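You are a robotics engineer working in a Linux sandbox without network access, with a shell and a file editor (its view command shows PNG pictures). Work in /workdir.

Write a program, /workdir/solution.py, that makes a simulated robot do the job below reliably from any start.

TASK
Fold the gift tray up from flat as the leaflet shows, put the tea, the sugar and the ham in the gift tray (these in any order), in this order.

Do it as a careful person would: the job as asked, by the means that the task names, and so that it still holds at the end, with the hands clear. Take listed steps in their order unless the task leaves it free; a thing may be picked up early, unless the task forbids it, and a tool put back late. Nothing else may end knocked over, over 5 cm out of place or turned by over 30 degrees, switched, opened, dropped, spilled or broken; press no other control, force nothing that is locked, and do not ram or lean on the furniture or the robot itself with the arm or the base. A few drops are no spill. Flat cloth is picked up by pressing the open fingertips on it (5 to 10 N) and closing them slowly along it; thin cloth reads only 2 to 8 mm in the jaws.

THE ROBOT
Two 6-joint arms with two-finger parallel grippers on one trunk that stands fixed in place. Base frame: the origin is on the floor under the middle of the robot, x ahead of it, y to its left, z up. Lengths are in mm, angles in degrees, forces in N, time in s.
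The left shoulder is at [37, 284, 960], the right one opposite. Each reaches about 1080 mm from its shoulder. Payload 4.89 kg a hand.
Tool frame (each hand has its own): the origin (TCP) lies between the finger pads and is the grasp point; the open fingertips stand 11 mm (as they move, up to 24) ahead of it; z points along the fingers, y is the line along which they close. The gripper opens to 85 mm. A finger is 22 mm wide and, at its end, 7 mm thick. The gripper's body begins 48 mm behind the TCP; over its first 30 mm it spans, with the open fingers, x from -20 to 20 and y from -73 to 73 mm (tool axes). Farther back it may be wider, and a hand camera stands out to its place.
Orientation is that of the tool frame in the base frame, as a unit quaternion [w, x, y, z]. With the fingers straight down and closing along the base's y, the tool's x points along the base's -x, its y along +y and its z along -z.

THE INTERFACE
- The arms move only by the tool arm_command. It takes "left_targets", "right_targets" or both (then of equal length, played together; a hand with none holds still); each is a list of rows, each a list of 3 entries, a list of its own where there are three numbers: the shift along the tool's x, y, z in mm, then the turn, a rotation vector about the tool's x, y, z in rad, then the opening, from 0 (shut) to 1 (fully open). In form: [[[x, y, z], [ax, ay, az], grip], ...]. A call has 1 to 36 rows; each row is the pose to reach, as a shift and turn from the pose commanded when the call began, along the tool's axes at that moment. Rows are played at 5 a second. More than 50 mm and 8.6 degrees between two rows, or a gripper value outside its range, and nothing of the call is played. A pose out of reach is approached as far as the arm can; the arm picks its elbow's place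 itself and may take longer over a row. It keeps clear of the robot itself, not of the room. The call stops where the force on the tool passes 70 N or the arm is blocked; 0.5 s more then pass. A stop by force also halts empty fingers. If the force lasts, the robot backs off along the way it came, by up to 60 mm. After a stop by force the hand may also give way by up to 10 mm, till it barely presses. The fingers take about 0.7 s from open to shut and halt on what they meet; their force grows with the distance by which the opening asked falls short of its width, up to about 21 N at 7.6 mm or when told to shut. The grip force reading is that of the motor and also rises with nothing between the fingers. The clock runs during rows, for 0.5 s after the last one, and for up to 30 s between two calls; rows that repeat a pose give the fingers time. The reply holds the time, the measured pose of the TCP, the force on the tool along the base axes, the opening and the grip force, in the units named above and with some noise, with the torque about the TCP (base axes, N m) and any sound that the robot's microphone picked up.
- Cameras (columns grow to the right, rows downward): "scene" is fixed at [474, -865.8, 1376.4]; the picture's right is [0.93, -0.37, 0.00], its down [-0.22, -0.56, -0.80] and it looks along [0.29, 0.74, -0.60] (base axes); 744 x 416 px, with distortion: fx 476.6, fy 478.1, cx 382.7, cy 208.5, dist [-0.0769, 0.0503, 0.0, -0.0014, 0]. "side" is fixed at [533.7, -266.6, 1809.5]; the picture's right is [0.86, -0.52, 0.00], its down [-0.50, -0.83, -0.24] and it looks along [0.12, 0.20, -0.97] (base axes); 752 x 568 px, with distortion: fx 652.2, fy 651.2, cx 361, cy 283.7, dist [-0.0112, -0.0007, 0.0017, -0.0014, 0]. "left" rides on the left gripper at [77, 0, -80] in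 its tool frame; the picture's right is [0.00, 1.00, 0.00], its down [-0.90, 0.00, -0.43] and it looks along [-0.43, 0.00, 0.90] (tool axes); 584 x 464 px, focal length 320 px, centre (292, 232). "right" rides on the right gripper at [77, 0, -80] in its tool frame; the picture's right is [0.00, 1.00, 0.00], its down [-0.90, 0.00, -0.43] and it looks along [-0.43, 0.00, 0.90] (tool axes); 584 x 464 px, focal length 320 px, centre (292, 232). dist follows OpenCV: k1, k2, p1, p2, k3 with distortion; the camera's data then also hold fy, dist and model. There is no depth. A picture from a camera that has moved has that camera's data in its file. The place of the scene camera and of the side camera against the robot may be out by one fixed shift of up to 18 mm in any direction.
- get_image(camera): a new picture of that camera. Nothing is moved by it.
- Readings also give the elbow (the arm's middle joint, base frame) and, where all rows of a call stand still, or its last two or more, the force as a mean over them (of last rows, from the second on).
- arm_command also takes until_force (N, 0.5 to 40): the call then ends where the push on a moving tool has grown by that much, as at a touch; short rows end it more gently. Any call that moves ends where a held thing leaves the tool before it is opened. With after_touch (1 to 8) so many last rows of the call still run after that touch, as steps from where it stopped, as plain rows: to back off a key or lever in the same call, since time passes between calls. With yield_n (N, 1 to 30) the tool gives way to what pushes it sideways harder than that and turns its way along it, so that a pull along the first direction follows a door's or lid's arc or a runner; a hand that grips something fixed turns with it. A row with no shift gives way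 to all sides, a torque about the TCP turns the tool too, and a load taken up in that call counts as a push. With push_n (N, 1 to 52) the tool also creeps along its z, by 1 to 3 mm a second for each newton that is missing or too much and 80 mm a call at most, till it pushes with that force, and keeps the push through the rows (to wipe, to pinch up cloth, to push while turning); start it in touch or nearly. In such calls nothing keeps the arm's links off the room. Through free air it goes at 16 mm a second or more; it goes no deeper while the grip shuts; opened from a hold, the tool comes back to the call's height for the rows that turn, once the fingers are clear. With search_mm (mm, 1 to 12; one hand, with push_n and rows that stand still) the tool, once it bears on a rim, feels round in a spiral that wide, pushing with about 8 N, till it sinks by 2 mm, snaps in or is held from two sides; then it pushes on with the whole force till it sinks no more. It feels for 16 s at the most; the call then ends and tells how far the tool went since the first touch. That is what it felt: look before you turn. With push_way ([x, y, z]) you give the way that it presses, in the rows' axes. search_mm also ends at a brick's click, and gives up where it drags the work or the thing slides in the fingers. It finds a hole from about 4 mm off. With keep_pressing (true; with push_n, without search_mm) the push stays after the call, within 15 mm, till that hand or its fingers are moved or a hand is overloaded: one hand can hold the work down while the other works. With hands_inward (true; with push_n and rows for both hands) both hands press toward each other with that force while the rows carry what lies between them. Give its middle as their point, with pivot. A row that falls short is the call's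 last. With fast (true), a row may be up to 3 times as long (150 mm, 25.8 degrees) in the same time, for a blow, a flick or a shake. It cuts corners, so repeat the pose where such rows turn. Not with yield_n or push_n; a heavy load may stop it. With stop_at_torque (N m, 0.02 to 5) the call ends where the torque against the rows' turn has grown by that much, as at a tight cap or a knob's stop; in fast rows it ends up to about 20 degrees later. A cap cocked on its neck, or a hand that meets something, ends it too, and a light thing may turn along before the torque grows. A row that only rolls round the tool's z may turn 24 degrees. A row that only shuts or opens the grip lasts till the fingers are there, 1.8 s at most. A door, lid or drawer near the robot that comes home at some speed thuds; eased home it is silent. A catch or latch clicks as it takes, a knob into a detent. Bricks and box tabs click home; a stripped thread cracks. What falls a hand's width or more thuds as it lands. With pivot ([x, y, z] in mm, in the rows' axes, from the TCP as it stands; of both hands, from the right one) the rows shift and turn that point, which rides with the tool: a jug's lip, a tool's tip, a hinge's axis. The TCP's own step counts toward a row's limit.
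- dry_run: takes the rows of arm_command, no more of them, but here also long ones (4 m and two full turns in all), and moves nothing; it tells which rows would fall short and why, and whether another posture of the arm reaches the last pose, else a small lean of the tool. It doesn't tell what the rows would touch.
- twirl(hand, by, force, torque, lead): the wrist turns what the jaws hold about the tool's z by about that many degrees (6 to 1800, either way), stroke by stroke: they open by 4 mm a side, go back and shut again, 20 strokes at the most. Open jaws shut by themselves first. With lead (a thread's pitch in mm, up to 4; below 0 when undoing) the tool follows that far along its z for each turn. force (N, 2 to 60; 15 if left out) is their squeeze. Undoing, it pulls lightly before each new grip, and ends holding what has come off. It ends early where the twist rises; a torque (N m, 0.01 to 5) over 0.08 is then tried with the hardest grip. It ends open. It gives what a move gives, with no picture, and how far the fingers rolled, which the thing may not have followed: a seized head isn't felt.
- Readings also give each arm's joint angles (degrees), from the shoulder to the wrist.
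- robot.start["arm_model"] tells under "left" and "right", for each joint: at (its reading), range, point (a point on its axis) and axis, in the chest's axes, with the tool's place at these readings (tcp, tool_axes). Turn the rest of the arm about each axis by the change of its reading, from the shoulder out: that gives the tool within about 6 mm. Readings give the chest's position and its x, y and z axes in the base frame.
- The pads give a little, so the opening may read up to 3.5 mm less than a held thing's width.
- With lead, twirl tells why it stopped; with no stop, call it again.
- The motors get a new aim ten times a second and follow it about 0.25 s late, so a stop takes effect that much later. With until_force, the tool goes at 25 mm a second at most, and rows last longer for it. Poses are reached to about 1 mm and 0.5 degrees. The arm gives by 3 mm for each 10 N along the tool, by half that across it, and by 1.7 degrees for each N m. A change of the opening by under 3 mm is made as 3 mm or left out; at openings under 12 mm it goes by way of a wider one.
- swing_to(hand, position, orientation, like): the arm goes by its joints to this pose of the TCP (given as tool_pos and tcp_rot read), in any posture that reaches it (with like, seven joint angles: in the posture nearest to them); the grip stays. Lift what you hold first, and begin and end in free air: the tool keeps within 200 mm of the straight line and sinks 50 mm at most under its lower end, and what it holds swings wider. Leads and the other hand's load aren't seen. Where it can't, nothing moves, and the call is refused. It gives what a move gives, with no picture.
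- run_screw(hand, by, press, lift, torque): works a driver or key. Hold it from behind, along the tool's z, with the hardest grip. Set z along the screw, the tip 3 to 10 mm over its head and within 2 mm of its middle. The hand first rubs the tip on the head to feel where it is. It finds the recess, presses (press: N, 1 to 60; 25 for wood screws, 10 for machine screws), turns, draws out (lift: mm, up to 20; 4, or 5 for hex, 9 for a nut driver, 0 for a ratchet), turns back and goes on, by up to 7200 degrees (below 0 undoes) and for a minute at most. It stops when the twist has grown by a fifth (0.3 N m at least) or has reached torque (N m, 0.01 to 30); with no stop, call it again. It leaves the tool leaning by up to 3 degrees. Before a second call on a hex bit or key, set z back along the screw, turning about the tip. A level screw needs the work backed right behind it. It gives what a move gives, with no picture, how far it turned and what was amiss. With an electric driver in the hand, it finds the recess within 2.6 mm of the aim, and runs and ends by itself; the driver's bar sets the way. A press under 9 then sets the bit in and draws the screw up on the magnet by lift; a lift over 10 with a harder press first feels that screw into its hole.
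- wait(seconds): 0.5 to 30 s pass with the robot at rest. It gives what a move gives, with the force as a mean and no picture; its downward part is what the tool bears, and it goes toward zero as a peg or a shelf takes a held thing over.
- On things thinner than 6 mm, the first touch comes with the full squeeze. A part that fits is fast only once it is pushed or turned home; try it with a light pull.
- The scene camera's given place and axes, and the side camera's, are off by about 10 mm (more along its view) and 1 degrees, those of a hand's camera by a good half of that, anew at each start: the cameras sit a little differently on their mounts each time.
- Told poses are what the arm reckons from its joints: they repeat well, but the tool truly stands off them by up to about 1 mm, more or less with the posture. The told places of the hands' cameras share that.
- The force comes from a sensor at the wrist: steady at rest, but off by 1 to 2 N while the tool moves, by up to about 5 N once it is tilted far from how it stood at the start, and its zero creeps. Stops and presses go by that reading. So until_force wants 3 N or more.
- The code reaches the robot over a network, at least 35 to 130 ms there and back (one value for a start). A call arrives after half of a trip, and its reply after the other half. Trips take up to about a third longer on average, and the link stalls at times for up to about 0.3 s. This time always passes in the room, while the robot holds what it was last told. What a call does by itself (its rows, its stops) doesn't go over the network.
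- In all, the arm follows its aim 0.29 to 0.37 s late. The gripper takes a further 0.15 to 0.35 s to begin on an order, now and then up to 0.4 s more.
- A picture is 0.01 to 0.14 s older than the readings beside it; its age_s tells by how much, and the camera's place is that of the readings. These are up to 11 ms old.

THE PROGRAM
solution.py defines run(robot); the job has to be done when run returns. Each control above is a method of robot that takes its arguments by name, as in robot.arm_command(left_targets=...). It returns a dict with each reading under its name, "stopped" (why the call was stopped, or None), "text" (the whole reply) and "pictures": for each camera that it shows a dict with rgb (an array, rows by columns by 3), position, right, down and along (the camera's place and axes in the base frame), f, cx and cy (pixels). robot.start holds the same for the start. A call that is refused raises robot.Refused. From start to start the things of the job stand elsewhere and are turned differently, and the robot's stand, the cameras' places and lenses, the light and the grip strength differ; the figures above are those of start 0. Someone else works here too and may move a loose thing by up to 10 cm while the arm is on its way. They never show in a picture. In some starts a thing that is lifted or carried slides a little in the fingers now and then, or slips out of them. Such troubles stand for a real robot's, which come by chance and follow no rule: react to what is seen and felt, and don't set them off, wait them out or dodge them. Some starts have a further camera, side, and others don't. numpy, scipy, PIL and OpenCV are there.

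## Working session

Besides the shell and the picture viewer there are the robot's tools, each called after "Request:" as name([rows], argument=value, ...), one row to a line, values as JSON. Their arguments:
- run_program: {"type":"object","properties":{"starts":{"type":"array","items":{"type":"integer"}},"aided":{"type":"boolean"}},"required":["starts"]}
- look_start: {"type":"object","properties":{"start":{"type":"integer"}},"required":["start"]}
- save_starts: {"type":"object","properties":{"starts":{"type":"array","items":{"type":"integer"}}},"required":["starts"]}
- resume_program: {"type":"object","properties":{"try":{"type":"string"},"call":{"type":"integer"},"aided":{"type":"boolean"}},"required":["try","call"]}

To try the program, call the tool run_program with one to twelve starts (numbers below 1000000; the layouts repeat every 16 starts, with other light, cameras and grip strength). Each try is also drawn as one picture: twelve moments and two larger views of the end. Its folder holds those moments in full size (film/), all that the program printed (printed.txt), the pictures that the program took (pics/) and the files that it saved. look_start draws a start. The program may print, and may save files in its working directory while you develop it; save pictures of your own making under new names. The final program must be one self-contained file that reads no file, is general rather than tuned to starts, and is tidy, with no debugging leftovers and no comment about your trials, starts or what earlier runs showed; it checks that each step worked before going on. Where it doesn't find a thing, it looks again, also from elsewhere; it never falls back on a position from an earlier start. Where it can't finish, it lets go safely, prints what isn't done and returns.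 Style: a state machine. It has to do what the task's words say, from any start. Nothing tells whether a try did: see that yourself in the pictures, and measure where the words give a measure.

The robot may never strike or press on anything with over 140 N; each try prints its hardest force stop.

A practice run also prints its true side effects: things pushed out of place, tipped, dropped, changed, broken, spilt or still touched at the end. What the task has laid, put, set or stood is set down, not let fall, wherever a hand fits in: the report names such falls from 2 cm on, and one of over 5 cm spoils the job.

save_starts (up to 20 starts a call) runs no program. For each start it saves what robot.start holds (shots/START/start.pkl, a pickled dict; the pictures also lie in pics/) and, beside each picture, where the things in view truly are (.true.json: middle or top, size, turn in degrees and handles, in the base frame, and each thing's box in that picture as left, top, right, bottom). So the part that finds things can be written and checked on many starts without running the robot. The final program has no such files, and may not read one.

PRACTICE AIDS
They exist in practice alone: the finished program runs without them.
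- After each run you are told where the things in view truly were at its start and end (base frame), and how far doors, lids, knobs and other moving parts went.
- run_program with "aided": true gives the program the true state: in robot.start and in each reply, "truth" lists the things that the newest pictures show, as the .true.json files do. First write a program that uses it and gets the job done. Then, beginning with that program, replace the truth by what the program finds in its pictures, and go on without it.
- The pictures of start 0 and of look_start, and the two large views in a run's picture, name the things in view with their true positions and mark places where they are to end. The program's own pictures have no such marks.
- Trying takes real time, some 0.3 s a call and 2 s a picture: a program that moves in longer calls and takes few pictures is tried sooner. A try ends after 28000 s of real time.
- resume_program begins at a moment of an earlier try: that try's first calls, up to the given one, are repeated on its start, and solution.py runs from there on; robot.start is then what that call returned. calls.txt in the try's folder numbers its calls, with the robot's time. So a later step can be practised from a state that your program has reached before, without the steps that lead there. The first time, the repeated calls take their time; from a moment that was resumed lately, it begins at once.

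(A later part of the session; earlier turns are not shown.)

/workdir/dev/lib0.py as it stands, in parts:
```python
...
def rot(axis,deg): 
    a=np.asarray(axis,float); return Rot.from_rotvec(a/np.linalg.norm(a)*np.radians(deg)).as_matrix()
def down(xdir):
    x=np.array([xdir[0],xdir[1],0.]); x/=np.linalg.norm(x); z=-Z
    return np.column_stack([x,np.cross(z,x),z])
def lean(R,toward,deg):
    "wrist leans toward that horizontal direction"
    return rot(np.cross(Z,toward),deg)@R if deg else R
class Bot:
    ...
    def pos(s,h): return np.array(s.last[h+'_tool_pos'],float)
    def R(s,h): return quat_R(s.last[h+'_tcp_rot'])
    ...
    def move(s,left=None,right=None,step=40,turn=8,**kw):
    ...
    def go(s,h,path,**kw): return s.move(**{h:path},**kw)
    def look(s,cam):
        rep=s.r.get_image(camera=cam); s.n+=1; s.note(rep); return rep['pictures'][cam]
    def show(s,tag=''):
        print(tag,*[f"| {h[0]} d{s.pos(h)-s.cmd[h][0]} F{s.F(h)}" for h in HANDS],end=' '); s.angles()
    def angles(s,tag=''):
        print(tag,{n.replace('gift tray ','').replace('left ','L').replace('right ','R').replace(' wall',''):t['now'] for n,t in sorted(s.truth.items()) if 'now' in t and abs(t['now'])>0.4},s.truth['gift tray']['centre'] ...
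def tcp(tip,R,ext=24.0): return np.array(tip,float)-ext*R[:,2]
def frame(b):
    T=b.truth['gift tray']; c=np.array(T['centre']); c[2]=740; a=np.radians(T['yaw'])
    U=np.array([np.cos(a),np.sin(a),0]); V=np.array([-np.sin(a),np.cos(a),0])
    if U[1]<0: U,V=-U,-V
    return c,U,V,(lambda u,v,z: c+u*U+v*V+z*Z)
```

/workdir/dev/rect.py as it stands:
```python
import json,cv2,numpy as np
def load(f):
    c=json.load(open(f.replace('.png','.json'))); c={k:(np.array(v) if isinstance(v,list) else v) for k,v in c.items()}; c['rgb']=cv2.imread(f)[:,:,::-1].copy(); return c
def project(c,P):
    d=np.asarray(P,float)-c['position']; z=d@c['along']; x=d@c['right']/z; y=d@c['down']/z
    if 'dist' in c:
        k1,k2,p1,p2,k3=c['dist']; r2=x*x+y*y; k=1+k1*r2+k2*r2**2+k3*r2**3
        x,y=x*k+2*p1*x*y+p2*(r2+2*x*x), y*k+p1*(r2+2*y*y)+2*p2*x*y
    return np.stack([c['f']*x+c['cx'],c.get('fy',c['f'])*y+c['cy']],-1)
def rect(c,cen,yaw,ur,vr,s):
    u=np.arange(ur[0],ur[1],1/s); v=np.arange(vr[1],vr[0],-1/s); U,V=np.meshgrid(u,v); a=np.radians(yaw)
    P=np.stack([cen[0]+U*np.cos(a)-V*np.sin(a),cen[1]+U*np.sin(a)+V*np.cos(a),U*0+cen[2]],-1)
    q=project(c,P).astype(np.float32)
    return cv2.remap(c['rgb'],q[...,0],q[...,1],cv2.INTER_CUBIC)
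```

Request:
run_program(starts=[4], aided=true)

```text
start 4: the program ran to its end; ended at 16 s after 8 calls; force stops 0; side effects: gift is still touched; picture: runs/009_start4/film.png
truly, at the start (base frame, mm): gift tray middle [665.0, -2.0, 741.0], turned 91.0 degrees; tea middle [719.0, 278.0, 750.0], turned -90.0 degrees; gift tray inside top [661.0, -2.0, 743.0], turned 91.0 degrees; sugar middle [486.0, -193.0, 750.0], turned 22.0 degrees; ham middle [564.0, -348.0, 751.0], turned -120.0 degrees; gift tray left inner wall middle [667.0, -199.0, 741.0], turned to 0.0 degrees (shut 90.0, open 0.0); gift tray left wall top middle [667.0, -169.0, 741.0], turned to 0.0 degrees (shut 90.0, open 0.0); gift tray left back ear middle [574.0, -138.0, 741.0], turned to 0.0 degrees (shut 90.0, open 0.0); gift tray left outer wall middle [666.0, -138.0, 741.0], turned to 0.0 degrees (shut 90.0, open 0.0); gift tray left front ear middle [759.0, -136.0, 741.0], turned to 0.0 degrees (shut 90.0, open 0.0); gift tray right back ear middle [570.0, 131.0, 741.0], turned to 0.0 degrees (shut 90.0, open 0.0); gift tray right inner wall middle [662.0, 195.0, 741.0], turned to 0.0 degrees (shut 90.0, open 0.0); gift tray right wall top middle [663.0, 165.0, 741.0], turned to 0.0 degrees (shut 90.0, open 0.0); gift tray right outer wall middle [663.0, 134.0, 741.0], turned to 0.0 degrees (shut 90.0, open 0.0); gift tray back wall middle [570.0, -3.0, 741.0], turned to 0.0 degrees (shut 90.0, open 0.0); gift tray right front ear middle [756.0, 134.0, 741.0], turned to 0.0 degrees (shut 90.0, open 0.0)
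truly, at the end (base frame, mm): gift tray middle [668.0, -1.0, 741.0], turned 90.0 degrees; tea middle [719.0, 278.0, 750.0], turned -90.0 degrees; gift tray inside top [664.0, -1.0, 743.0], turned 90.0 degrees; sugar middle [486.0, -193.0, 750.0], turned 22.0 degrees; ham middle [564.0, -348.0, 751.0], turned -120.0 degrees; gift tray right back ear middle [575.0, 133.0, 742.0], turned to 0.0 degrees (shut 90.0, open 0.0); gift tray left outer wall middle [668.0, -137.0, 742.0], turned to 0.0 degrees (shut 90.0, open 0.0); gift tray back wall middle [573.0, -1.0, 742.0], turned to 1.0 degrees (shut 90.0, open 0.0); gift tray front wall middle [762.0, -1.0, 742.0], turned to 0.0 degrees (shut 90.0, open 0.0); gift tray left front ear middle [760.0, -136.0, 742.0], turned to 0.0 degrees (shut 90.0, open 0.0); gift tray left wall top middle [668.0, -168.0, 742.0], turned to -0.0 degrees (shut 90.0, open 0.0); gift tray right outer wall middle [668.0, 135.0, 742.0], turned to 0.0 degrees (shut 90.0, open 0.0); gift tray left back ear middle [575.0, -136.0, 742.0], turned to 0.0 degrees (shut 90.0, open 0.0); gift tray left inner wall middle [668.0, -199.0, 742.0], turned to -0.0 degrees (shut 90.0, open 0.0); gift tray right wall top middle [668.0, 166.0, 742.0], turned to -0.0 degrees (shut 90.0, open 0.0); gift tray right inner wall middle [668.0, 196.0, 742.0], turned to -0.0 degrees (shut 90.0, open 0.0)
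truly, parts that move: gift tray left inner wall turns from 90 (shut) to 0 (open) degrees: 0 at the start, 0 to 0 on the way, -0 at the end; gift tray left wall top turns from 90 (shut) to 0 (open) degrees: 0 at the start, 0 to 0 on the way, -0 at the end; gift tray left back ear turns from 90 (shut) to 0 (open) degrees: 0 at the start, 0 to 0 on the way, 0 at the end; gift tray left outer wall turns from 90 (shut) to 0 (open) degrees: 0 at the start, 0 to 0 on the way, 0 at the end; gift tray left front ear turns from 90 (shut) to 0 (open) degrees: 0 at the start, 0 to 0 on the way, 0 at the end; gift tray right back ear turns from 90 (shut) to 0 (open) degrees: 0 at the start, 0 to 0 on the way, 0 at the end; gift tray right inner wall turns from 90 (shut) to 0 (open) degrees: 0 at the start, 0 to 0 on the way, -0 at the end; gift tray right wall top turns from 90 (shut) to 0 (open) degrees: 0 at the start, 0 to 0 on the way, -0 at the end
W table | l d[0. 0. 0.] F[ 0.  -0.1  0.2] | r d[ 0.2  0.1 -0.2] F[ 0.   0.4 -1.1]  {} [665.0, -2.0, 741.0] 91.0 0
dz -0.10000000000002274
H touch | l d[-0.1  0.   0. ] F[-0.1 -0.3 -0.1] | r d[0. 0. 0.] F[0.9 0.2 0.5]  {} [665.0, -2.0, 741.0] 91.0 0
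H press | l d[-1.  -0.1  0.7] F[-0.1 -0.3  0. ] | r d[0. 0. 0.] F[-12.7  -6.2  44.4]  {} [665.0, -2.0, 741.0] 91.0 0
W push | l d[0. 0. 0.] F[-9.7  2.2  2.2] | r d[ 1.8  0.3 -0.2] F[-6.9 -3.8 44.7]  {} [667.0, -1.0, 741.0] 90.0 0
   pad [ 70.4 117.7   0. ]
W lift | l d[0. 0. 0.] F[-0.3 -0.2 -0.9] | r d[ 2.1  0.3 -0.2] F[-6.5 -3.1 44.7]  {'back': 1.0} [668.0, -1.0, 741.0] 90.0 0
   pad [70.4 92.3 28. ]
```

```bash
cd /workdir/dev; python3 -c "
from rect import *
ims=[]
for i in range(16):
    c=load(f'../shots/{i}/pics/000_side.png')
    s=0.33
    im=rect(c,[0,0,740],-90,(-750,750),(350,1400),s)
    for x in range(400,1400,100): cv2.line(im,(0,int((1400-x)*s)),(500,int((1400-x)*s)),(255,255,0) if x%500==0 else (150,150,150),1)
    cv2.line(im,(int(750*s),0),(int(750*s),500),(255,255,0),1); cv2.putText(im,str(i),(5,20),0,.7,(0,255,255),2)
    ims.append(im)
M=np.vstack([np.hstack(ims[4*k:4*k+4]) for k in range(4)])
cv2.imwrite('../v/a.png',M[:,:,::-1])
"
```

```text
(no output)
```

View /workdir/v/a.png

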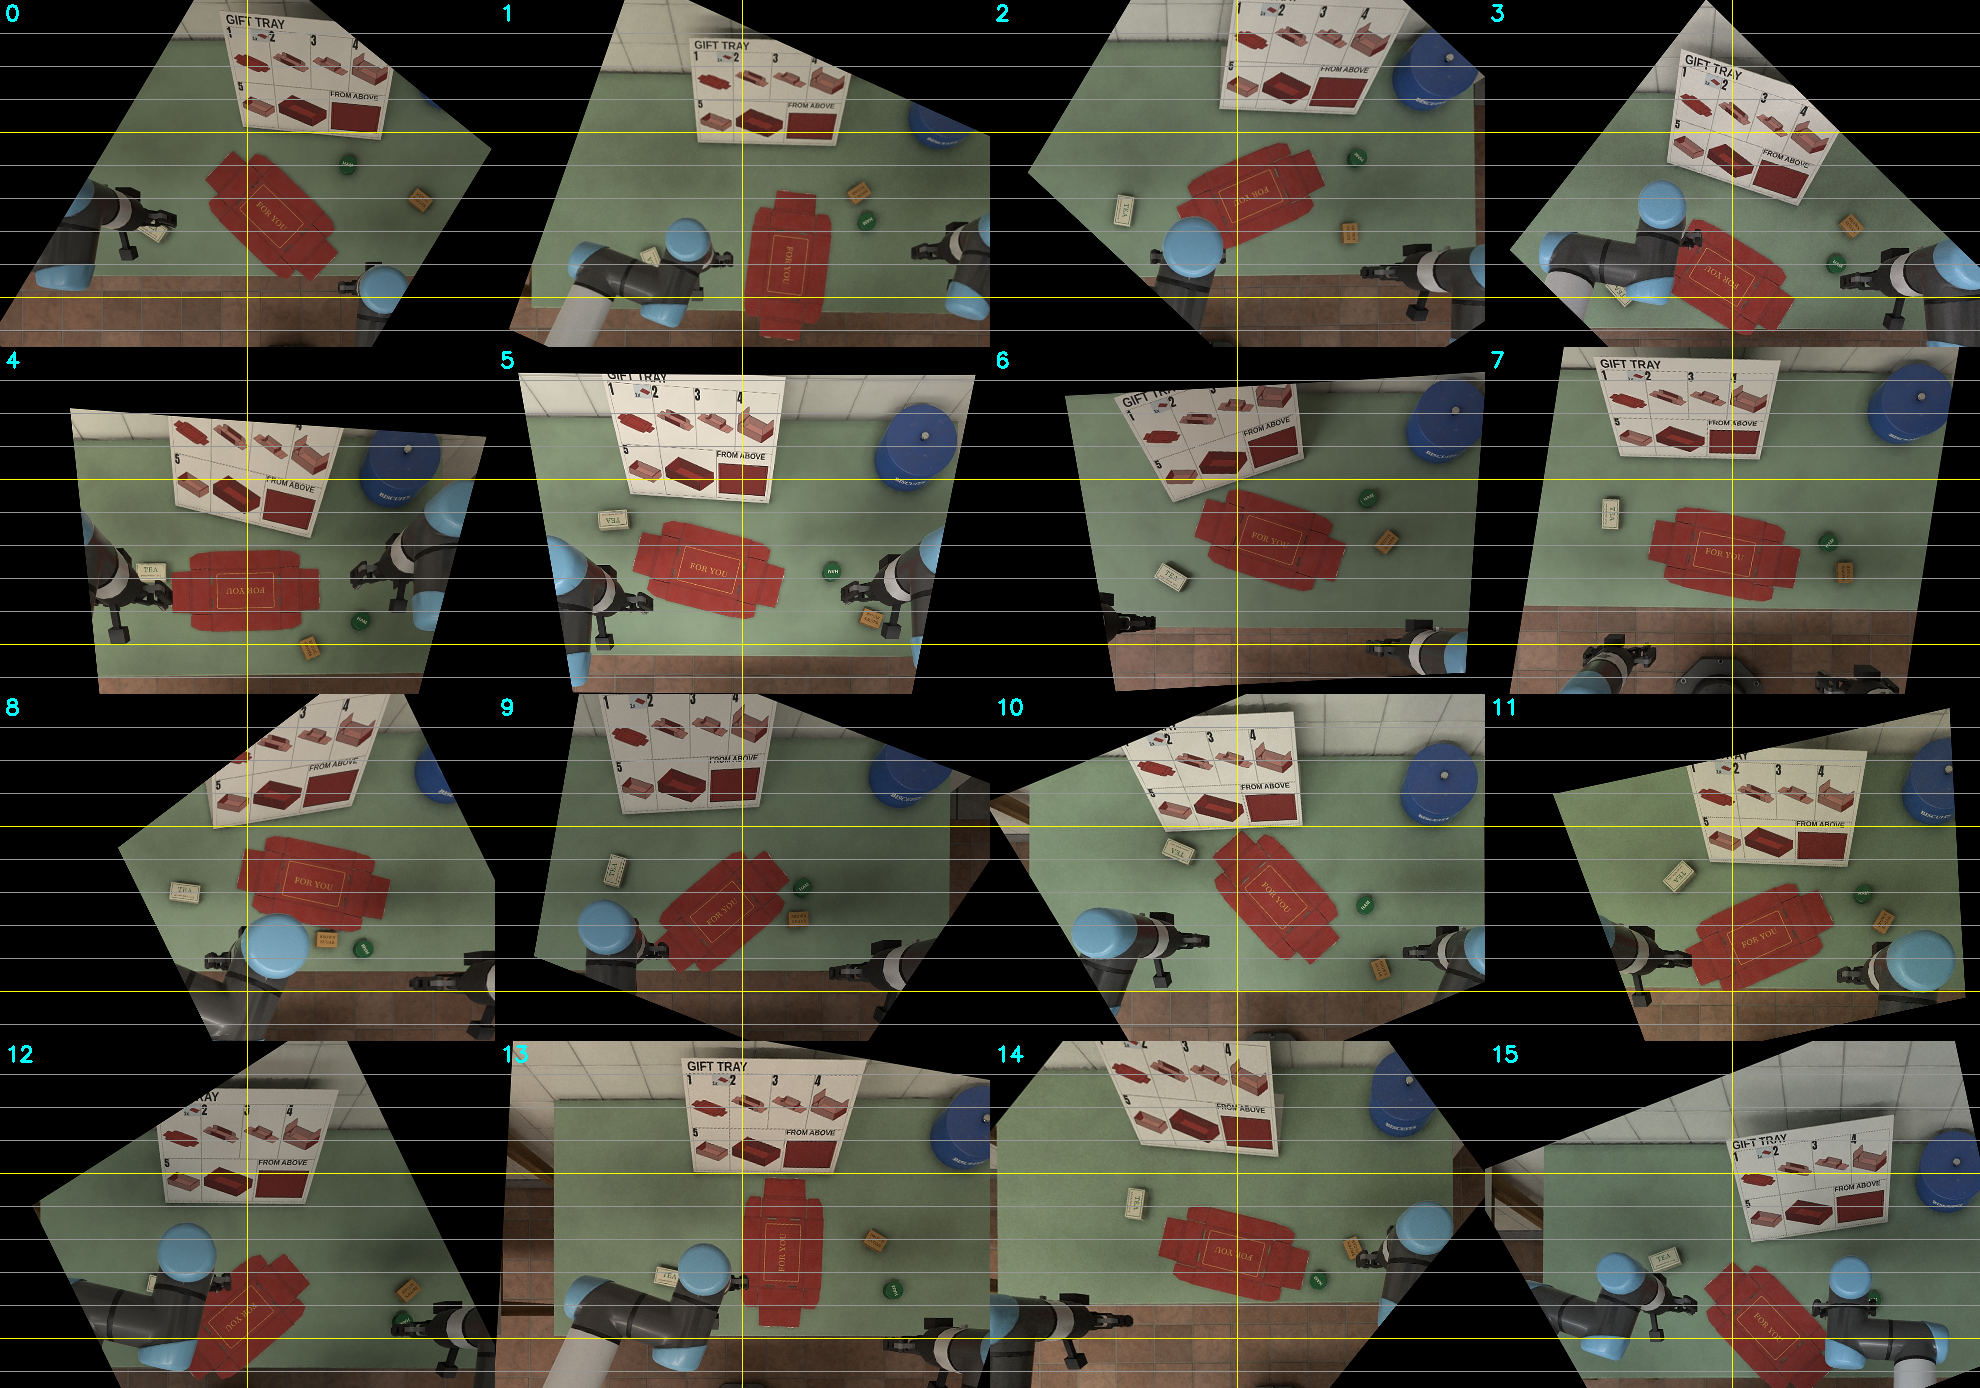

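```bash
cd /workdir/dev; cat > e8.py <<'E'
def run(robot):
    b=Bot(robot); c,U,V,P=frame(b)
    EDGE=612
    RH=down(V)
    b.move(right=[(tcp(P(0,-10,60),RH,11),RH,1)],left=[([560,300,950],None,0)])
    b.move(right=[(tcp(P(0,-10,12),RH,11),RH,1)])
    b.move(right=[(tcp(P(0,-10,0),RH,11),RH,1)],step=2,until_force=4); b.show('H touch')
    b.move(right=[(None,None)]*4,push_n=12,keep_pressing=True); b.show('H press')
    z=b.pos('right')[2]
    b.move(right=[([EDGE+80+10,0,z],down([-1,0,0]))],step=10,turn=3,push_n=12,keep_pressing=True); b.show('dragged')
    b.move(right=[(b.pos('right')+20*Z,None)]); b.show('up')
    c,U,V,P=frame(b)
    RH=lean(down(V),-U,15)
    H=lambda z:[(tcp(P(-65,0,z),RH,24),RH,0)]
    RW=lean(down(V),V,45)
    def W(v,z,R=RW): return (P(60,v,z)-24*R[:,2]+11*R[:,0],R,0)
    b.move(right=H(25),left=[W(170,60),W(150,-15)])
    b.move(right=H(0),step=2,until_force=4); b.show('H touch')
    b.move(right=[(None,None)]*5,push_n=25,keep_pressing=True,push_way=(RH.T@-Z).tolist()); b.show('H press')
    def at(th,r=42):
        t=np.radians(th); return W(66.5+r*np.cos(t)+1.5*np.sin(t),1.5+r*np.sin(t)-1.5*np.cos(t))
    b.move(left=[W(108,-20)]); b.look('left'); b.look('scene'); b.show('under')
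    for th in (0,10,20,30,45,60,75,90):
        b.move(left=[at(th)]*4,step=4); b.show(f'arc {th}')
    b.look('scene')
    back=lambda th:[at(k) for k in range(th,29,-15)]+[W(150,10)]
    b.move(left=back(90),step=10); b.angles('released 90')
    robot.wait(seconds=5); b.look('left'); b.angles('5 s later')
    for th in (105,120,135,150):
        b.move(left=[W(108,10)]+[at(k) for k in range(30,th+1,15)]+[(None,None)]*3,step=8); b.show(f'arc {th}')
        b.move(left=back(th),step=8); b.angles(f'released {th}')
    robot.wait(seconds=20); b.look('left'); b.angles('20 s later')
E
cat lib0.py e8.py > ../solution.py
```

```text
(no output)
```

Request:
run_program(starts=[7], aided=true)

```text
start 7: the program ran to its end; ended at 108 s after 34 calls; force stops 0; side effects: gift is still touched; picture: runs/010_start7/film.png
truly, at the start (base frame, mm): gift tray middle [773.0, 26.0, 741.0], turned -101.0 degrees; tea middle [889.0, 367.0, 750.0], turned 179.0 degrees; gift tray inside top [777.0, 25.0, 743.0], turned -101.0 degrees; sugar middle [723.0, -334.0, 750.0], turned 2.0 degrees; ham middle [810.0, -284.0, 751.0], turned -43.0 degrees; gift tray left front ear middle [707.0, 175.0, 741.0], turned to 0.0 degrees (shut 90.0, open 0.0); gift tray right front ear middle [656.0, -89.0, 741.0], turned to 0.0 degrees (shut 90.0, open 0.0); gift tray front wall middle [680.0, 44.0, 741.0], turned to 0.0 degrees (shut 90.0, open 0.0); gift tray left inner wall middle [810.0, 220.0, 741.0], turned to 0.0 degrees (shut 90.0, open 0.0); gift tray left wall top middle [804.0, 190.0, 741.0], turned to 0.0 degrees (shut 90.0, open 0.0); gift tray left outer wall middle [798.0, 159.0, 741.0], turned to 0.0 degrees (shut 90.0, open 0.0); gift tray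 right inner wall middle [736.0, -168.0, 741.0], turned to 0.0 degrees (shut 90.0, open 0.0); gift tray right wall top middle [741.0, -138.0, 741.0], turned to 0.0 degrees (shut 90.0, open 0.0); gift tray right outer wall middle [747.0, -108.0, 741.0], turned to 0.0 degrees (shut 90.0, open 0.0); gift tray left back ear middle [889.0, 141.0, 741.0], turned to 0.0 degrees (shut 90.0, open 0.0); gift tray right back ear middle [839.0, -124.0, 741.0], turned to 0.0 degrees (shut 90.0, open 0.0)
truly, at the end (base frame, mm): gift tray middle [700.0, 5.0, 741.0], turned -94.0 degrees; tea middle [889.0, 367.0, 750.0], turned 179.0 degrees; gift tray inside top [704.0, 4.0, 743.0], turned -94.0 degrees; sugar middle [723.0, -334.0, 750.0], turned 2.0 degrees; ham middle [810.0, -284.0, 751.0], turned -43.0 degrees; gift tray right outer wall middle [691.0, -131.0, 742.0], turned to 0.0 degrees (shut 90.0, open 0.0); gift tray right front ear middle [617.0, -125.0, 766.0], turned to -1.3 degrees (shut 90.0, open 0.0); gift tray right wall top middle [689.0, -162.0, 742.0], turned to -0.0 degrees (shut 90.0, open 0.0); gift tray front wall middle [625.0, 9.0, 768.0], turned to 72.7 degrees (shut 90.0, open 0.0); gift tray right back ear middle [784.0, -135.0, 742.0], turned to 0.0 degrees (shut 90.0, open 0.0); gift tray back wall middle [794.0, -1.0, 742.0], turned to 0.0 degrees (shut 90.0, open 0.0); gift tray right inner wall middle [687.0, -192.0, 742.0], turned to -0.0 degrees (shut 90.0, open 0.0); gift tray left front ear middle [633.0, 144.0, 766.0], turned to -1.3 degrees (shut 90.0, open 0.0); gift tray left outer wall middle [708.0, 140.0, 741.0], turned to -0.0 degrees (shut 90.0, open 0.0); gift tray left wall top middle [710.0, 171.0, 741.0], turned to 0.0 degrees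 (shut 90.0, open 0.0); gift tray left back ear middle [801.0, 133.0, 742.0], turned to 0.0 degrees (shut 90.0, open 0.0)
truly, parts that move: gift tray left front ear turns from 90 (shut) to 0 (open) degrees: 0 at the start, -1.8 to 0 on the way, -1.3 at the end; gift tray right front ear turns from 90 (shut) to 0 (open) degrees: 0 at the start, -1.8 to 0 on the way, -1.3 at the end; gift tray front wall turns from 90 (shut) to 0 (open) degrees: 0 at the start, 0 to 135.3 on the way, 72.7 at the end; gift tray left inner wall turns from 90 (shut) to 0 (open) degrees: 0 at the start, 0 to 0 on the way, -0 at the end; gift tray left wall top turns from 90 (shut) to 0 (open) degrees: 0 at the start, 0 to 0 on the way, 0 at the end; gift tray left outer wall turns from 90 (shut) to 0 (open) degrees: 0 at the start, 0 to 0 on the way, -0 at the end; gift tray right inner wall turns from 90 (shut) to 0 (open) degrees: 0 at the start, 0 to 0 on the way, -0 at the end; gift tray right wall top turns from 90 (shut) to 0 (open) degrees: 0 at the start, 0 to 0 on the way, -0 at the end
.1  0.1] F[-0.1  0.2  0.1] | r d[0. 0. 0.] F[-0.1 -0.3 -0.4]  {} [694.0, 4.0, 741.0] -91.0 0
H touch | l d[-0.4  0.3  0.1] F[-2.  -1.2  1. ] | r d[0. 0. 0.] F[-0.3  0.2  1.1]  {} [694.0, 4.0, 741.0] -91.0 0
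H press | l d[-0.8  0.3  0.4] F[-1.9 -1.5  1. ] | r d[0. 0. 0.] F[-6.8 -2.1 23.6]  {} [694.0, 4.0, 741.0] -91.0 0
under | l d[-0.7 -0.2  0.3] F[-2.3 -1.5  0.9] | r d[0. 0. 0.] F[-6.8 -2.3 23.8]  {} [694.0, 4.0, 741.0] -91.0 0
arc 0 | l d[-0.7  0.4 -0.6] F[-3.  -0.4 -3.8] | r d[0.5 0.1 0.1] F[-6.7 -1.8 25.7]  {'front': 10.3} [695.0, 5.0, 741.0] -92.0 0
arc 10 | l d[-1.   0.5 -0.3] F[-4.8  0.1 -4.2] | r d[1.3 0.4 0. ] F[-4.4 -1.1 24.8]  {'front': 15.6} [696.0, 5.0, 741.0] -92.0 0
arc 20 | l d[-1.   0.1 -0.5] F[-3.6 -0.3 -4.1] | r d[1.4 0.4 0. ] F[-4.3 -0.5 24.9]  {'front': 22.6} [696.0, 5.0, 741.0] -92.0 0
arc 30 | l d[-0.9  0.4 -0.4] F[-3.3  0.  -4.2] | r d[1.5 0.5 0. ] F[-3.8 -0.4 24.7]  {'front': 30.1} [697.0, 5.0, 741.0] -92.0 0
arc 45 | l d[-1.6  0.1  0.4] F[-4.9 -0.1 -2.3] | r d[1.7 0.6 0. ] F[-3.1 -0.1 24.8]  {'front': 41.4} [697.0, 5.0, 741.0] -92.0 0
arc 60 | l d[-1.9  0.5 -0.3] F[-5.5  0.9 -3. ] | r d[2.3 0.6 0.2] F[-0.8  0.3 24.1]  {'front': 51.5} [698.0, 5.0, 741.0] -93.0 0
arc 75 | l d[-2.2  0.5  0.5] F[-6.9  0.5 -1.3] | r d[2.6 0.5 0.2] F[ 0.1  0.5 23.6]  {'front': 63.9} [699.0, 5.0, 741.0] -93.0 0
arc 90 | l d[-1.7  0.4  2.2] F[-7.1 -0.9  1.2] | r d[2.7 0.5 0.2] F[ 0.8  0.5 23.5]  {'front': 78.2} [699.0, 5.0, 741.0] -93.0 0
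released 90 {'front': 39.1} [699.0, 5.0, 741.0] -93.0 0
5 s later {'front': 39.1} [699.0, 5.0, 741.0] -93.0 0
arc 105 | l d[-1.3 -0.   1.8] F[-6.4 -1.8  2.5] | r d[2.8 0.5 0.2] F[ 1.1  0.8 23.5]  {'front': 92.5} [700.0, 5.0, 741.0] -94.0 0
released 105 {'front': 46.8} [700.0, 5.0, 741.0] -94.0 0
arc 120 | l d[-1.3 -0.1  1.6] F[-5.3 -2.3  3.3] | r d[2.8 0.5 0.2] F[ 1.1  0.6 23.4]  {'front': 107.1} [700.0, 5.0, 741.0] -94.0 0
released 120 {'front': 55.1} [700.0, 5.0, 741.0] -94.0 0
arc 135 | l d[-0.5 -0.6  2.3] F[-4.9 -2.2  4.6] | r d[2.8 0.5 0.2] F[ 1.1  0.7 23.5]  {'front': 122.7} [700.0, 5.0, 741.0] -94.0 0
released 135 {'front': 64.0} [700.0, 5.0, 741.0] -94.0 0
arc 150 | l d[-2.  -0.1  4.3] F[-8.4 -1.3 10.1] | r d[2.8 0.5 0.2] F[ 1.   1.7 24.8]  {'front': 135.3, 'Lfront ear': -1.8, 'Rfront ear': -1.8} [700.0, 5.0, 741.0] -94.0 0
released 150 {'front': 72.7, 'Lfront ear': -1.3, 'Rfront ear': -1.3} [700.0, 5.0, 741.0] -94.0 0
20 s later {'front': 72.7, 'Lfront ear': -1.3, 'Rfront ear': -1.3} [700.0, 5.0, 741.0] -94.0 0
```

```bash
cd /workdir/dev; cat > fold0.py <<'E'
EDGE=612
X=np.array([1.,0,0]); Y=np.array([0,1.,0])
SIDE={'left':1,'right':-1}; OTHER={'left':'right','right':'left'}
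def yawR(deg): return rot(Z,deg)@down([-1,0,0])
def ext(g): 
    w=g*85; return np.interp(w,[0,20,40,60,75,85],[23.7,23.7,22.2,18.7,14.6,10.8])
def tray(b):
    c,U,V,P=frame(b); return c,U,V,P,np.degrees(np.arctan2(U[1],U[0]))-90
def park(b,*hs):
    b.move(**{h:[(np.r_[b.pos(h)[:2],max(b.pos(h)[2],890)],None)] for h in hs},step=25)
    b.move(**{h:[([EDGE+20,SIDE[h]*330,930],yawR(0))] for h in hs})
def drag(b,h,to,turn,turn0=None):
    c,U,V,P,a=tray(b)
    y0=a if turn0 is None else a+turn0
    R=yawR(y0)
    b.go(h,[(P(0,0,150),R,1),(P(0,0,26),R,1)])
    b.go(h,[(P(0,0,8),R,1)],step=2,until_force=4)
    b.go(h,[(None,None)]*3,push_n=12,keep_pressing=True)
    p=b.pos(h); to=np.r_[to,p[2]]
    n=int(abs(turn)//60)+1
    b.go(h,[(p+(to-p)*k/n,yawR(y0+turn*k/n)) for k in range(1,n+1)],step=12,turn=5,push_n=12,keep_pressing=True); b.show('dragged')
    b.go(h,[(b.pos(h)+130*Z,None)],step=25)
    b.look('side'); b.angles('after drag')
def hold(b,h,u,v,g,ln,N=25):
    c,U,V,P,a=tray(b)
    R=lean(down(V),U*SIDE[h],ln); e=ext(g)
    b.go(h,[(tcp(P(u,v,130),R,e),R,g),(tcp(P(u,v,14),R,e),R,g)])
    b.go(h,[(tcp(P(u,v,-2),R,e),R,g)],step=2,until_force=4)
    b.go(h,[(None,None)]*4,push_n=N,keep_pressing=True,push_way=(R.T@-Z).tolist())
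def wall(b,h):
    s=SIDE[h]; c,U,V,P,a=tray(b)
    RW=lean(down(V),V,45)
    def W(v,z,R=RW): return (P(60*s,v,z)-24*R[:,2]+11*R[:,0],R,0)
    def at(th,r=42):
        t=np.radians(th); return W(66.5+r*np.cos(t)+1.5*np.sin(t),1.5+r*np.sin(t)-1.5*np.cos(t))
    b.go(h,[W(160,100),W(150,-20),W(108,-20)])
    b.go(h,[at(k) for k in range(0,146,12)]+[(None,None)]*2,step=7); b.show('wall')
    b.go(h,[at(k) for k in range(135,44,-15)]+[W(150,40),W(150,110)],step=15); b.angles('released')
def ear(b,h,sv):
    s=SIDE[h]; c,U,V,P,a=tray(b); tw=np.radians(72)
    R=lean(down(V),U*s,5)
    def at(al,r=38,z=22,d=14):
        t=np.radians(al); hv=66.5+(38-1.5)/np.tan(tw)
        return (tcp(P(s*(105+r*np.cos(t)+d*np.sin(t)),sv*(hv-r*np.sin(t)+d*np.cos(t)),z),R),R,0)
    b.go(h,[at(0,z=90,d=30),at(0,d=30)])
    b.go(h,[at(k) for k in range(0,141,14)]+[(None,None)]*2,step=8); b.show('ear')
    b.go(h,[at(k) for k in (110,80,50)]+[at(50,z=90)],step=15); b.angles('released')
def outer(b,h):
    s=SIDE[h]; c,U,V,P,a=tray(b)
    RW=lean(down(U*s),U*s,40)
    def W(u,z,R=RW): return (P(s*u,25,z)-24*R[:,2]+11*R[:,0],R,0)
    def at(th,r=100):
        t=np.radians(th); return W(108+r*np.cos(t)+1.5*np.sin(t),1.5+r*np.sin(t)-1.5*np.cos(t))
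    b.go(h,[W(260,100),W(255,-20),W(208,-20)])
    for lo,hi in ((0,30),(30,60),(60,80),(80,100)):
        b.go(h,[at(k) for k in range(lo,hi+1,10)]+[(None,None)]*2,step=9); b.show('outer')
    b.look('scene')
    b.go(h,[at(k) for k in range(90,29,-15)]+[W(250,60),W(250,150)],step=15); b.angles('released')
E
cat > e9.py <<'E'
def run(robot):
    b=Bot(robot); c,U,V,P,a=tray(b)
    park(b,'left','right')
    drag(b,'right',[EDGE+85,0],-a)
    hold(b,'right',-35,-20,1,0); wall(b,'left'); park(b,'left','right')
    drag(b,'right',[EDGE+85,0],180,-90) if 0 else None
    c,U,V,P,a=tray(b)
    drag(b,'right',[EDGE+85,0],90); 
    c,U,V,P,a=tray(b)
    drag(b,'right',[EDGE+85,0],90-(a-90 if a>0 else a+90),-180 if a>0 else 0)
    hold(b,'right',-35,0,1,0); wall(b,'left'); park(b,'left','right'); b.look('side'); b.look('scene')
    for h in ('left','right'):
        hold(b,OTHER[h],-45*SIDE[h],0,0,15)
        ear(b,h,1); ear(b,h,-1); park(b,'left','right')
    b.look('side'); b.look('scene')
    c,U,V,P,a=tray(b)
    drag(b,'right',[EDGE+85,0],35-a); hold(b,'right',-35,-10,0,15); outer(b,'left'); park(b,'left','right')
    c,U,V,P,a=tray(b)
    drag(b,'left',[EDGE+85,0],-35-a); hold(b,'left',35,-10,0,15); outer(b,'right'); park(b,'left','right')
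    c,U,V,P,a=tray(b)
    drag(b,'right',[EDGE+130,0],-a); park(b,'left','right')
    b.look('side'); b.look('scene')
E
cat lib0.py fold0.py e9.py > ../solution.py
```

```text
(no output)
```

Request:
run_program(starts=[7], aided=true)

```text
start 7: the program ran to its end; ended at 246 s after 108 calls; force stops 2, the hardest at 130 N; side effects: none; picture: runs/011_start7/film.png
truly, at the start (base frame, mm): gift tray middle [773.0, 26.0, 741.0], turned -101.0 degrees; tea middle [889.0, 367.0, 750.0], turned 179.0 degrees; gift tray inside top [777.0, 25.0, 743.0], turned -101.0 degrees; sugar middle [723.0, -334.0, 750.0], turned 2.0 degrees; ham middle [810.0, -284.0, 751.0], turned -43.0 degrees; gift tray left front ear middle [707.0, 175.0, 741.0], turned to 0.0 degrees (shut 90.0, open 0.0); gift tray right front ear middle [656.0, -89.0, 741.0], turned to 0.0 degrees (shut 90.0, open 0.0); gift tray front wall middle [680.0, 44.0, 741.0], turned to 0.0 degrees (shut 90.0, open 0.0); gift tray left inner wall middle [810.0, 220.0, 741.0], turned to 0.0 degrees (shut 90.0, open 0.0); gift tray left wall top middle [804.0, 190.0, 741.0], turned to 0.0 degrees (shut 90.0, open 0.0); gift tray left outer wall middle [798.0, 159.0, 741.0], turned to 0.0 degrees (shut 90.0, open 0.0); gift tray right inner wall middle [736.0, -168.0, 741.0], turned to 0.0 degrees (shut 90.0, open 0.0); gift tray right wall top middle [741.0, -138.0, 741.0], turned to 0.0 degrees (shut 90.0, open 0.0); gift tray right outer wall middle [747.0, -108.0, 741.0], turned to 0.0 degrees (shut 90.0, open 0.0); gift tray left back ear middle [889.0, 141.0, 741.0], turned to 0.0 degrees (shut 90.0, open 0.0); gift tray right back ear middle [839.0, -124.0, 741.0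], turned to 0.0 degrees (shut 90.0, open 0.0)
truly, at the end (base frame, mm): gift tray middle [740.0, 2.0, 741.0], turned -90.0 degrees; tea middle [889.0, 367.0, 750.0], turned 179.0 degrees; gift tray inside top [744.0, 2.0, 743.0], turned -90.0 degrees; sugar middle [723.0, -334.0, 750.0], turned 2.0 degrees; ham middle [810.0, -284.0, 751.0], turned -43.0 degrees; gift tray left inner wall middle [741.0, 199.0, 742.0], turned to -0.0 degrees (shut 90.0, open 0.0); gift tray right inner wall middle [739.0, -195.0, 742.0], turned to -0.0 degrees (shut 90.0, open 0.0); gift tray left front ear middle [685.0, 115.0, 779.0], turned to 74.1 degrees (shut 90.0, open 0.0); gift tray left wall top middle [741.0, 169.0, 742.0], turned to -0.0 degrees (shut 90.0, open 0.0); gift tray right wall top middle [739.0, -165.0, 742.0], turned to -0.0 degrees (shut 90.0, open 0.0); gift tray right front ear middle [684.0, -109.0, 779.0], turned to 77.8 degrees (shut 90.0, open 0.0); gift tray left outer wall middle [741.0, 138.0, 742.0], turned to 0.0 degrees (shut 90.0, open 0.0); gift tray right outer wall middle [739.0, -134.0, 742.0], turned to 0.0 degrees (shut 90.0, open 0.0); gift tray left back ear middle [833.0, 136.0, 742.0], turned to 0.0 degrees (shut 90.0, open 0.0); gift tray right back ear middle [832.0, -133.0, 742.0], turned to 0.0 degrees (shut 90.0, open 0.0); gift tray front wall middle [659.0, 2.0, 765.0], turned to 58.8 degrees (shut 90.0, open 0.0)
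truly, parts that move: gift tray left front ear turns from 90 (shut) to 0 (open) degrees: 0 at the start, -1.9 to 144.6 on the way, 74.1 at the end; gift tray right front ear turns from 90 (shut) to 0 (open) degrees: 0 at the start, -1.9 to 153.4 on the way, 77.8 at the end; gift tray front wall turns from 90 (shut) to 0 (open) degrees: 0 at the start, 0 to 135.3 on the way, 58.8 at the end; gift tray left inner wall turns from 90 (shut) to 0 (open) degrees: 0 at the start, 0 to 0 on the way, -0 at the end; gift tray left wall top turns from 90 (shut) to 0 (open) degrees: 0 at the start, 0 to 0 on the way, -0 at the end; gift tray left outer wall turns from 90 (shut) to 0 (open) degrees: 0 at the start, 0 to 0 on the way, 0 at the end; gift tray right inner wall turns from 90 (shut) to 0 (open) degrees: 0 at the start, 0 to 0 on the way, -0 at the end; gift tray right wall top turns from 90 (shut) to 0 (open) degrees: 0 at the start, 0 to 0 on the way, -0 at the end
rom after the stop); the commanded pose is now the m
outer | l d[ 0.7  0.5 -0.2] F[ 0.7  1.5 -0.4] | r d[ 0.5 -0.2  0.8] F[-0.1 -1.1  3.3]  {'front': 58.5, 'Lfront ear': 74.3, 'Rfront ear': 77.8} [698.0, -1.0, 741.0] -91.0 0
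outer | l d[ 0.2  0.5 -0.6] F[ 0.7  1.7 -0.6] | r d[ 0.5 -0.2  0.8] F[-0.2 -0.8  3.3]  {'front': 58.5, 'Lfront ear': 74.3, 'Rfront ear': 77.8} [698.0, -1.0, 741.0] -91.0 0
outer | l d[ 0.7  0.5 -0.5] F[ 0.5  1.2 -0.2] | r d[ 0.5 -0.2  0.8] F[ 0.  -0.6  3.3]  {'front': 58.5, 'Lfront ear': 74.3, 'Rfront ear': 77.8} [698.0, -1.0, 741.0] -91.0 0
outer | l d[ 0.7  0.2 -0.2] F[ 0.8  1.8 -0.2] | r d[ 0.5 -0.2  0.8] F[-0.2 -0.8  3.2]  {'front': 58.5, 'Lfront ear': 74.3, 'Rfront ear': 77.8} [698.0, -1.0, 741.0] -91.0 0
released {'front': 58.5, 'Lfront ear': 74.3, 'Rfront ear': 77.8} [698.0, -1.0, 741.0] -91.0 0
dragged | l d[0. 0. 0.] F[ 2.  -3.2 10.8] | r d[0.4 0.3 0.2] F[-0.1  0.3 -0.3]  {'front': 58.6, 'Lfront ear': 74.2, 'Rfront ear': 77.8} [694.0, 2.0, 741.0] -92.0 0
  stopped: stopped in row 3 (left hand): the held thing left the tool; the commanded pose is now the measured one
after drag {'front': 58.6, 'Lfront ear': 74.2, 'Rfront ear': 77.8} [693.0, 3.0, 741.0] -92.0 0
  stopped: stopped in row 17 (right hand): the force on the tool passed its limit at 130 N (the readings are from after the stop); the commanded pose is now the 
outer | l d[0.4 0.4 0.9] F[0.4 1.8 4. ] | r d[ 0.3 -0.  -0.4] F[ 0.1 -0.6 -2.7]  {'front': 58.6, 'Lfront ear': 74.2, 'Rfront ear': 77.8} [694.0, 4.0, 741.0] -92.0 0
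outer | l d[0.4 0.4 0.9] F[0.3 1.8 4.2] | r d[ 0.1 -0.  -0.3] F[-0.2 -0.5 -2.9]  {'front': 58.6, 'Lfront ear': 74.2, 'Rfront ear': 77.8} [694.0, 4.0, 741.0] -92.0 0
outer | l d[0.4 0.4 0.9] F[0.3 1.6 4.3] | r d[-0.4  0.  -0.4] F[-0.3 -1.1 -2.2]  {'front': 58.6, 'Lfront ear': 74.2, 'Rfront ear': 77.8} [694.0, 4.0, 741.0] -92.0 0
outer | l d[0.4 0.4 0.9] F[0.4 1.7 4.2] | r d[-0.1 -0.2 -0.3] F[ 0.  -0.6 -2.1]  {'front': 58.6, 'Lfront ear': 74.2, 'Rfront ear': 77.8} [694.0, 4.0, 741.0] -92.0 0
released {'front': 58.6, 'Lfront ear': 74.2, 'Rfront ear': 77.8} [694.0, 4.0, 741.0] -92.0 0
dragged | l d[ 0.8  0.1 -1. ] F[-0.1 -0.1 -0.6] | r d[0. 0. 0.] F[-3.4  0.7  7.6]  {'front': 58.8, 'Lfront ear': 74.1, 'Rfront ear': 77.8} [740.0, 2.0, 741.0] -90.0 0
  stopped: stopped in row 3 (right hand): the held thing left the tool; the commanded pose is now the measured one
after drag {'front': 58.8, 'Lfront ear': 74.1, 'Rfront ear': 77.8} [740.0, 2.0, 741.0] -90.0 0
```

```bash
cd /workdir; head -32 runs/011_start7/printed.txt | cut -c1-210
```

```text
dragged | l d[-0.2 -0.1  0.1] F[-0.4  0.1  0.1] | r d[0. 0. 0.] F[3.2 0.4 8.8]  {} [702.0, 5.0, 741.0] -92.0 0
  stopped: stopped in row 3 (right hand): the held thing left the tool; the commanded pose is now the measured one
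after drag {} [701.0, 5.0, 741.0] -92.0 0
wall | l d[-1.4 -0.4  5.5] F[-4.3 -1.4  6.3] | r d[1.5 0.  0. ] F[-1.7 -0.6 23.8]  {'front': 134.2} [703.0, 5.0, 741.0] -93.0 0
released {'front': 69.4} [703.0, 5.0, 741.0] -93.0 0
dragged | l d[-0.7  0.2  0.4] F[ 0.1 -0.4  0.4] | r d[0. 0. 0.] F[-0.7  1.5  9.4]  {'front': 69.3} [700.0, 1.0, 741.0] -92.0 0
after drag {'front': 69.3} [699.0, 1.0, 741.0] -92.0 0
dragged | l d[-0.7  0.2  0.4] F[-0.1 -0.2  0.2] | r d[0. 0. 0.] F[-0.3 -1.1 10.4]  {'front': 69.3} [700.0, 1.0, 741.0] -92.0 0
after drag {'front': 69.3} [699.0, 1.0, 741.0] -92.0 0
wall | l d[-3.5  0.1  4.2] F[-7.3 -0.5  8.9] | r d[0.4 0.1 0. ] F[-5.5 -1.6 24.3]  {'front': 135.3, 'Lfront ear': -1.9, 'Rfront ear': -1.9} [700.0, 1.0, 741.0] -92.0 0
released {'front': 74.0, 'Lfront ear': -1.3, 'Rfront ear': -1.3} [700.0, 1.0, 741.0] -92.0 0
ear | l d[ 0.  -0.2  0.9] F[0.7 1.  0.6] | r d[ 0.1  0.  -0.1] F[-4.6 -3.1 24.3]  {'front': 70.7, 'Lfront ear': 144.6, 'Rfront ear': -1.3} [700.0, 1.0, 741.0] -92.0 0
released {'front': 69.1, 'Lfront ear': 74.5, 'Rfront ear': -1.3} [700.0, 1.0, 741.0] -92.0 0
ear | l d[ 0.1 -0.2  0.8] F[ 0.3  0.7 -0.4] | r d[ 0.2  0.1 -0.1] F[-4.1 -2.6 24.2]  {'front': 69.1, 'Lfront ear': 74.5, 'Rfront ear': -1.3} [700.0, 1.0, 741.0] -92.0 0
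released {'front': 69.1, 'Lfront ear': 74.5, 'Rfront ear': -1.3} [700.0, 1.0, 741.0] -92.0 0
ear | l d[ 0.8  0.8 -0.2] F[-4.7  3.9 25.1] | r d[ -0.3  -0.1 -12.1] F[ 0.6 -1.  -0.1]  {'front': 73.7, 'Lfront ear': 74.5, 'Rfront ear': 153.4} [701.0, 2.0, 741.0] -92.0 0
released {'front': 58.4, 'Lfront ear': 74.4, 'Rfront ear': 77.8} [701.0, 2.0, 741.0] -92.0 0
ear | l d[ 0.9  0.7 -0.2] F[-4.4  3.3 25.2] | r d[  0.5   0.  -11.7] F[-0.2 -0.3 -0.4]  {'front': 58.4, 'Lfront ear': 74.4, 'Rfront ear': 77.8} [701.0, 2.0, 741.0] -92.0 0
released {'front': 58.4, 'Lfront ear': 74.4, 'Rfront ear': 77.8} [701.0, 2.0, 741.0] -92.0 0
dragged | l d[  0.1  -1.2 -10.3] F[-0.1 -0.2 -0.3] | r d[0. 0. 0.] F[0.4 2.1 9.7]  {'front': 58.5, 'Lfront ear': 74.3, 'Rfront ear': 77.8} [698.0, 0.0, 741.0] -91.0 0
  stopped: stopped in row 3 (right hand): the held thing left the tool; the commanded pose is now the measured one
after drag {'front': 58.5, 'Lfront ear': 74.3, 'Rfront ear': 77.8} [698.0, 0.0, 741.0] -91.0 0
  stopped: stopped in row 18 (left hand): the force on the tool passed its limit at 107 N (the readings are from after the stop); the commanded pose is now the m
outer | l d[ 0.7  0.5 -0.2] F[ 0.7  1.5 -0.4] | r d[ 0.5 -0.2  0.8] F[-0.1 -1.1  3.3]  {'front': 58.5, 'Lfront ear': 74.3, 'Rfront ear': 77.8} [698.0, -1.0, 741.0] -91.0 0
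outer | l d[ 0.2  0.5 -0.6] F[ 0.7  1.7 -0.6] | r d[ 0.5 -0.2  0.8] F[-0.2 -0.8  3.3]  {'front': 58.5, 'Lfront ear': 74.3, 'Rfront ear': 77.8} [698.0, -1.0, 741.0] -91.0 0
outer | l d[ 0.7  0.5 -0.5] F[ 0.5  1.2 -0.2] | r d[ 0.5 -0.2  0.8] F[ 0.  -0.6  3.3]  {'front': 58.5, 'Lfront ear': 74.3, 'Rfront ear': 77.8} [698.0, -1.0, 741.0] -91.0 0
outer | l d[ 0.7  0.2 -0.2] F[ 0.8  1.8 -0.2] | r d[ 0.5 -0.2  0.8] F[-0.2 -0.8  3.2]  {'front': 58.5, 'Lfront ear': 74.3, 'Rfront ear': 77.8} [698.0, -1.0, 741.0] -91.0 0
released {'front': 58.5, 'Lfront ear': 74.3, 'Rfront ear': 77.8} [698.0, -1.0, 741.0] -91.0 0
dragged | l d[0. 0. 0.] F[ 2.  -3.2 10.8] | r d[0.4 0.3 0.2] F[-0.1  0.3 -0.3]  {'front': 58.6, 'Lfront ear': 74.2, 'Rfront ear': 77.8} [694.0, 2.0, 741.0] -92.0 0
  stopped: stopped in row 3 (left hand): the held thing left the tool; the commanded pose is now the measured one
after drag {'front': 58.6, 'Lfront ear': 74.2, 'Rfront ear': 77.8} [693.0, 3.0, 741.0] -92.0 0
  stopped: stopped in row 17 (right hand): the force on the tool passed its limit at 130 N (the readings are from after the stop); the commanded pose is now the 
```

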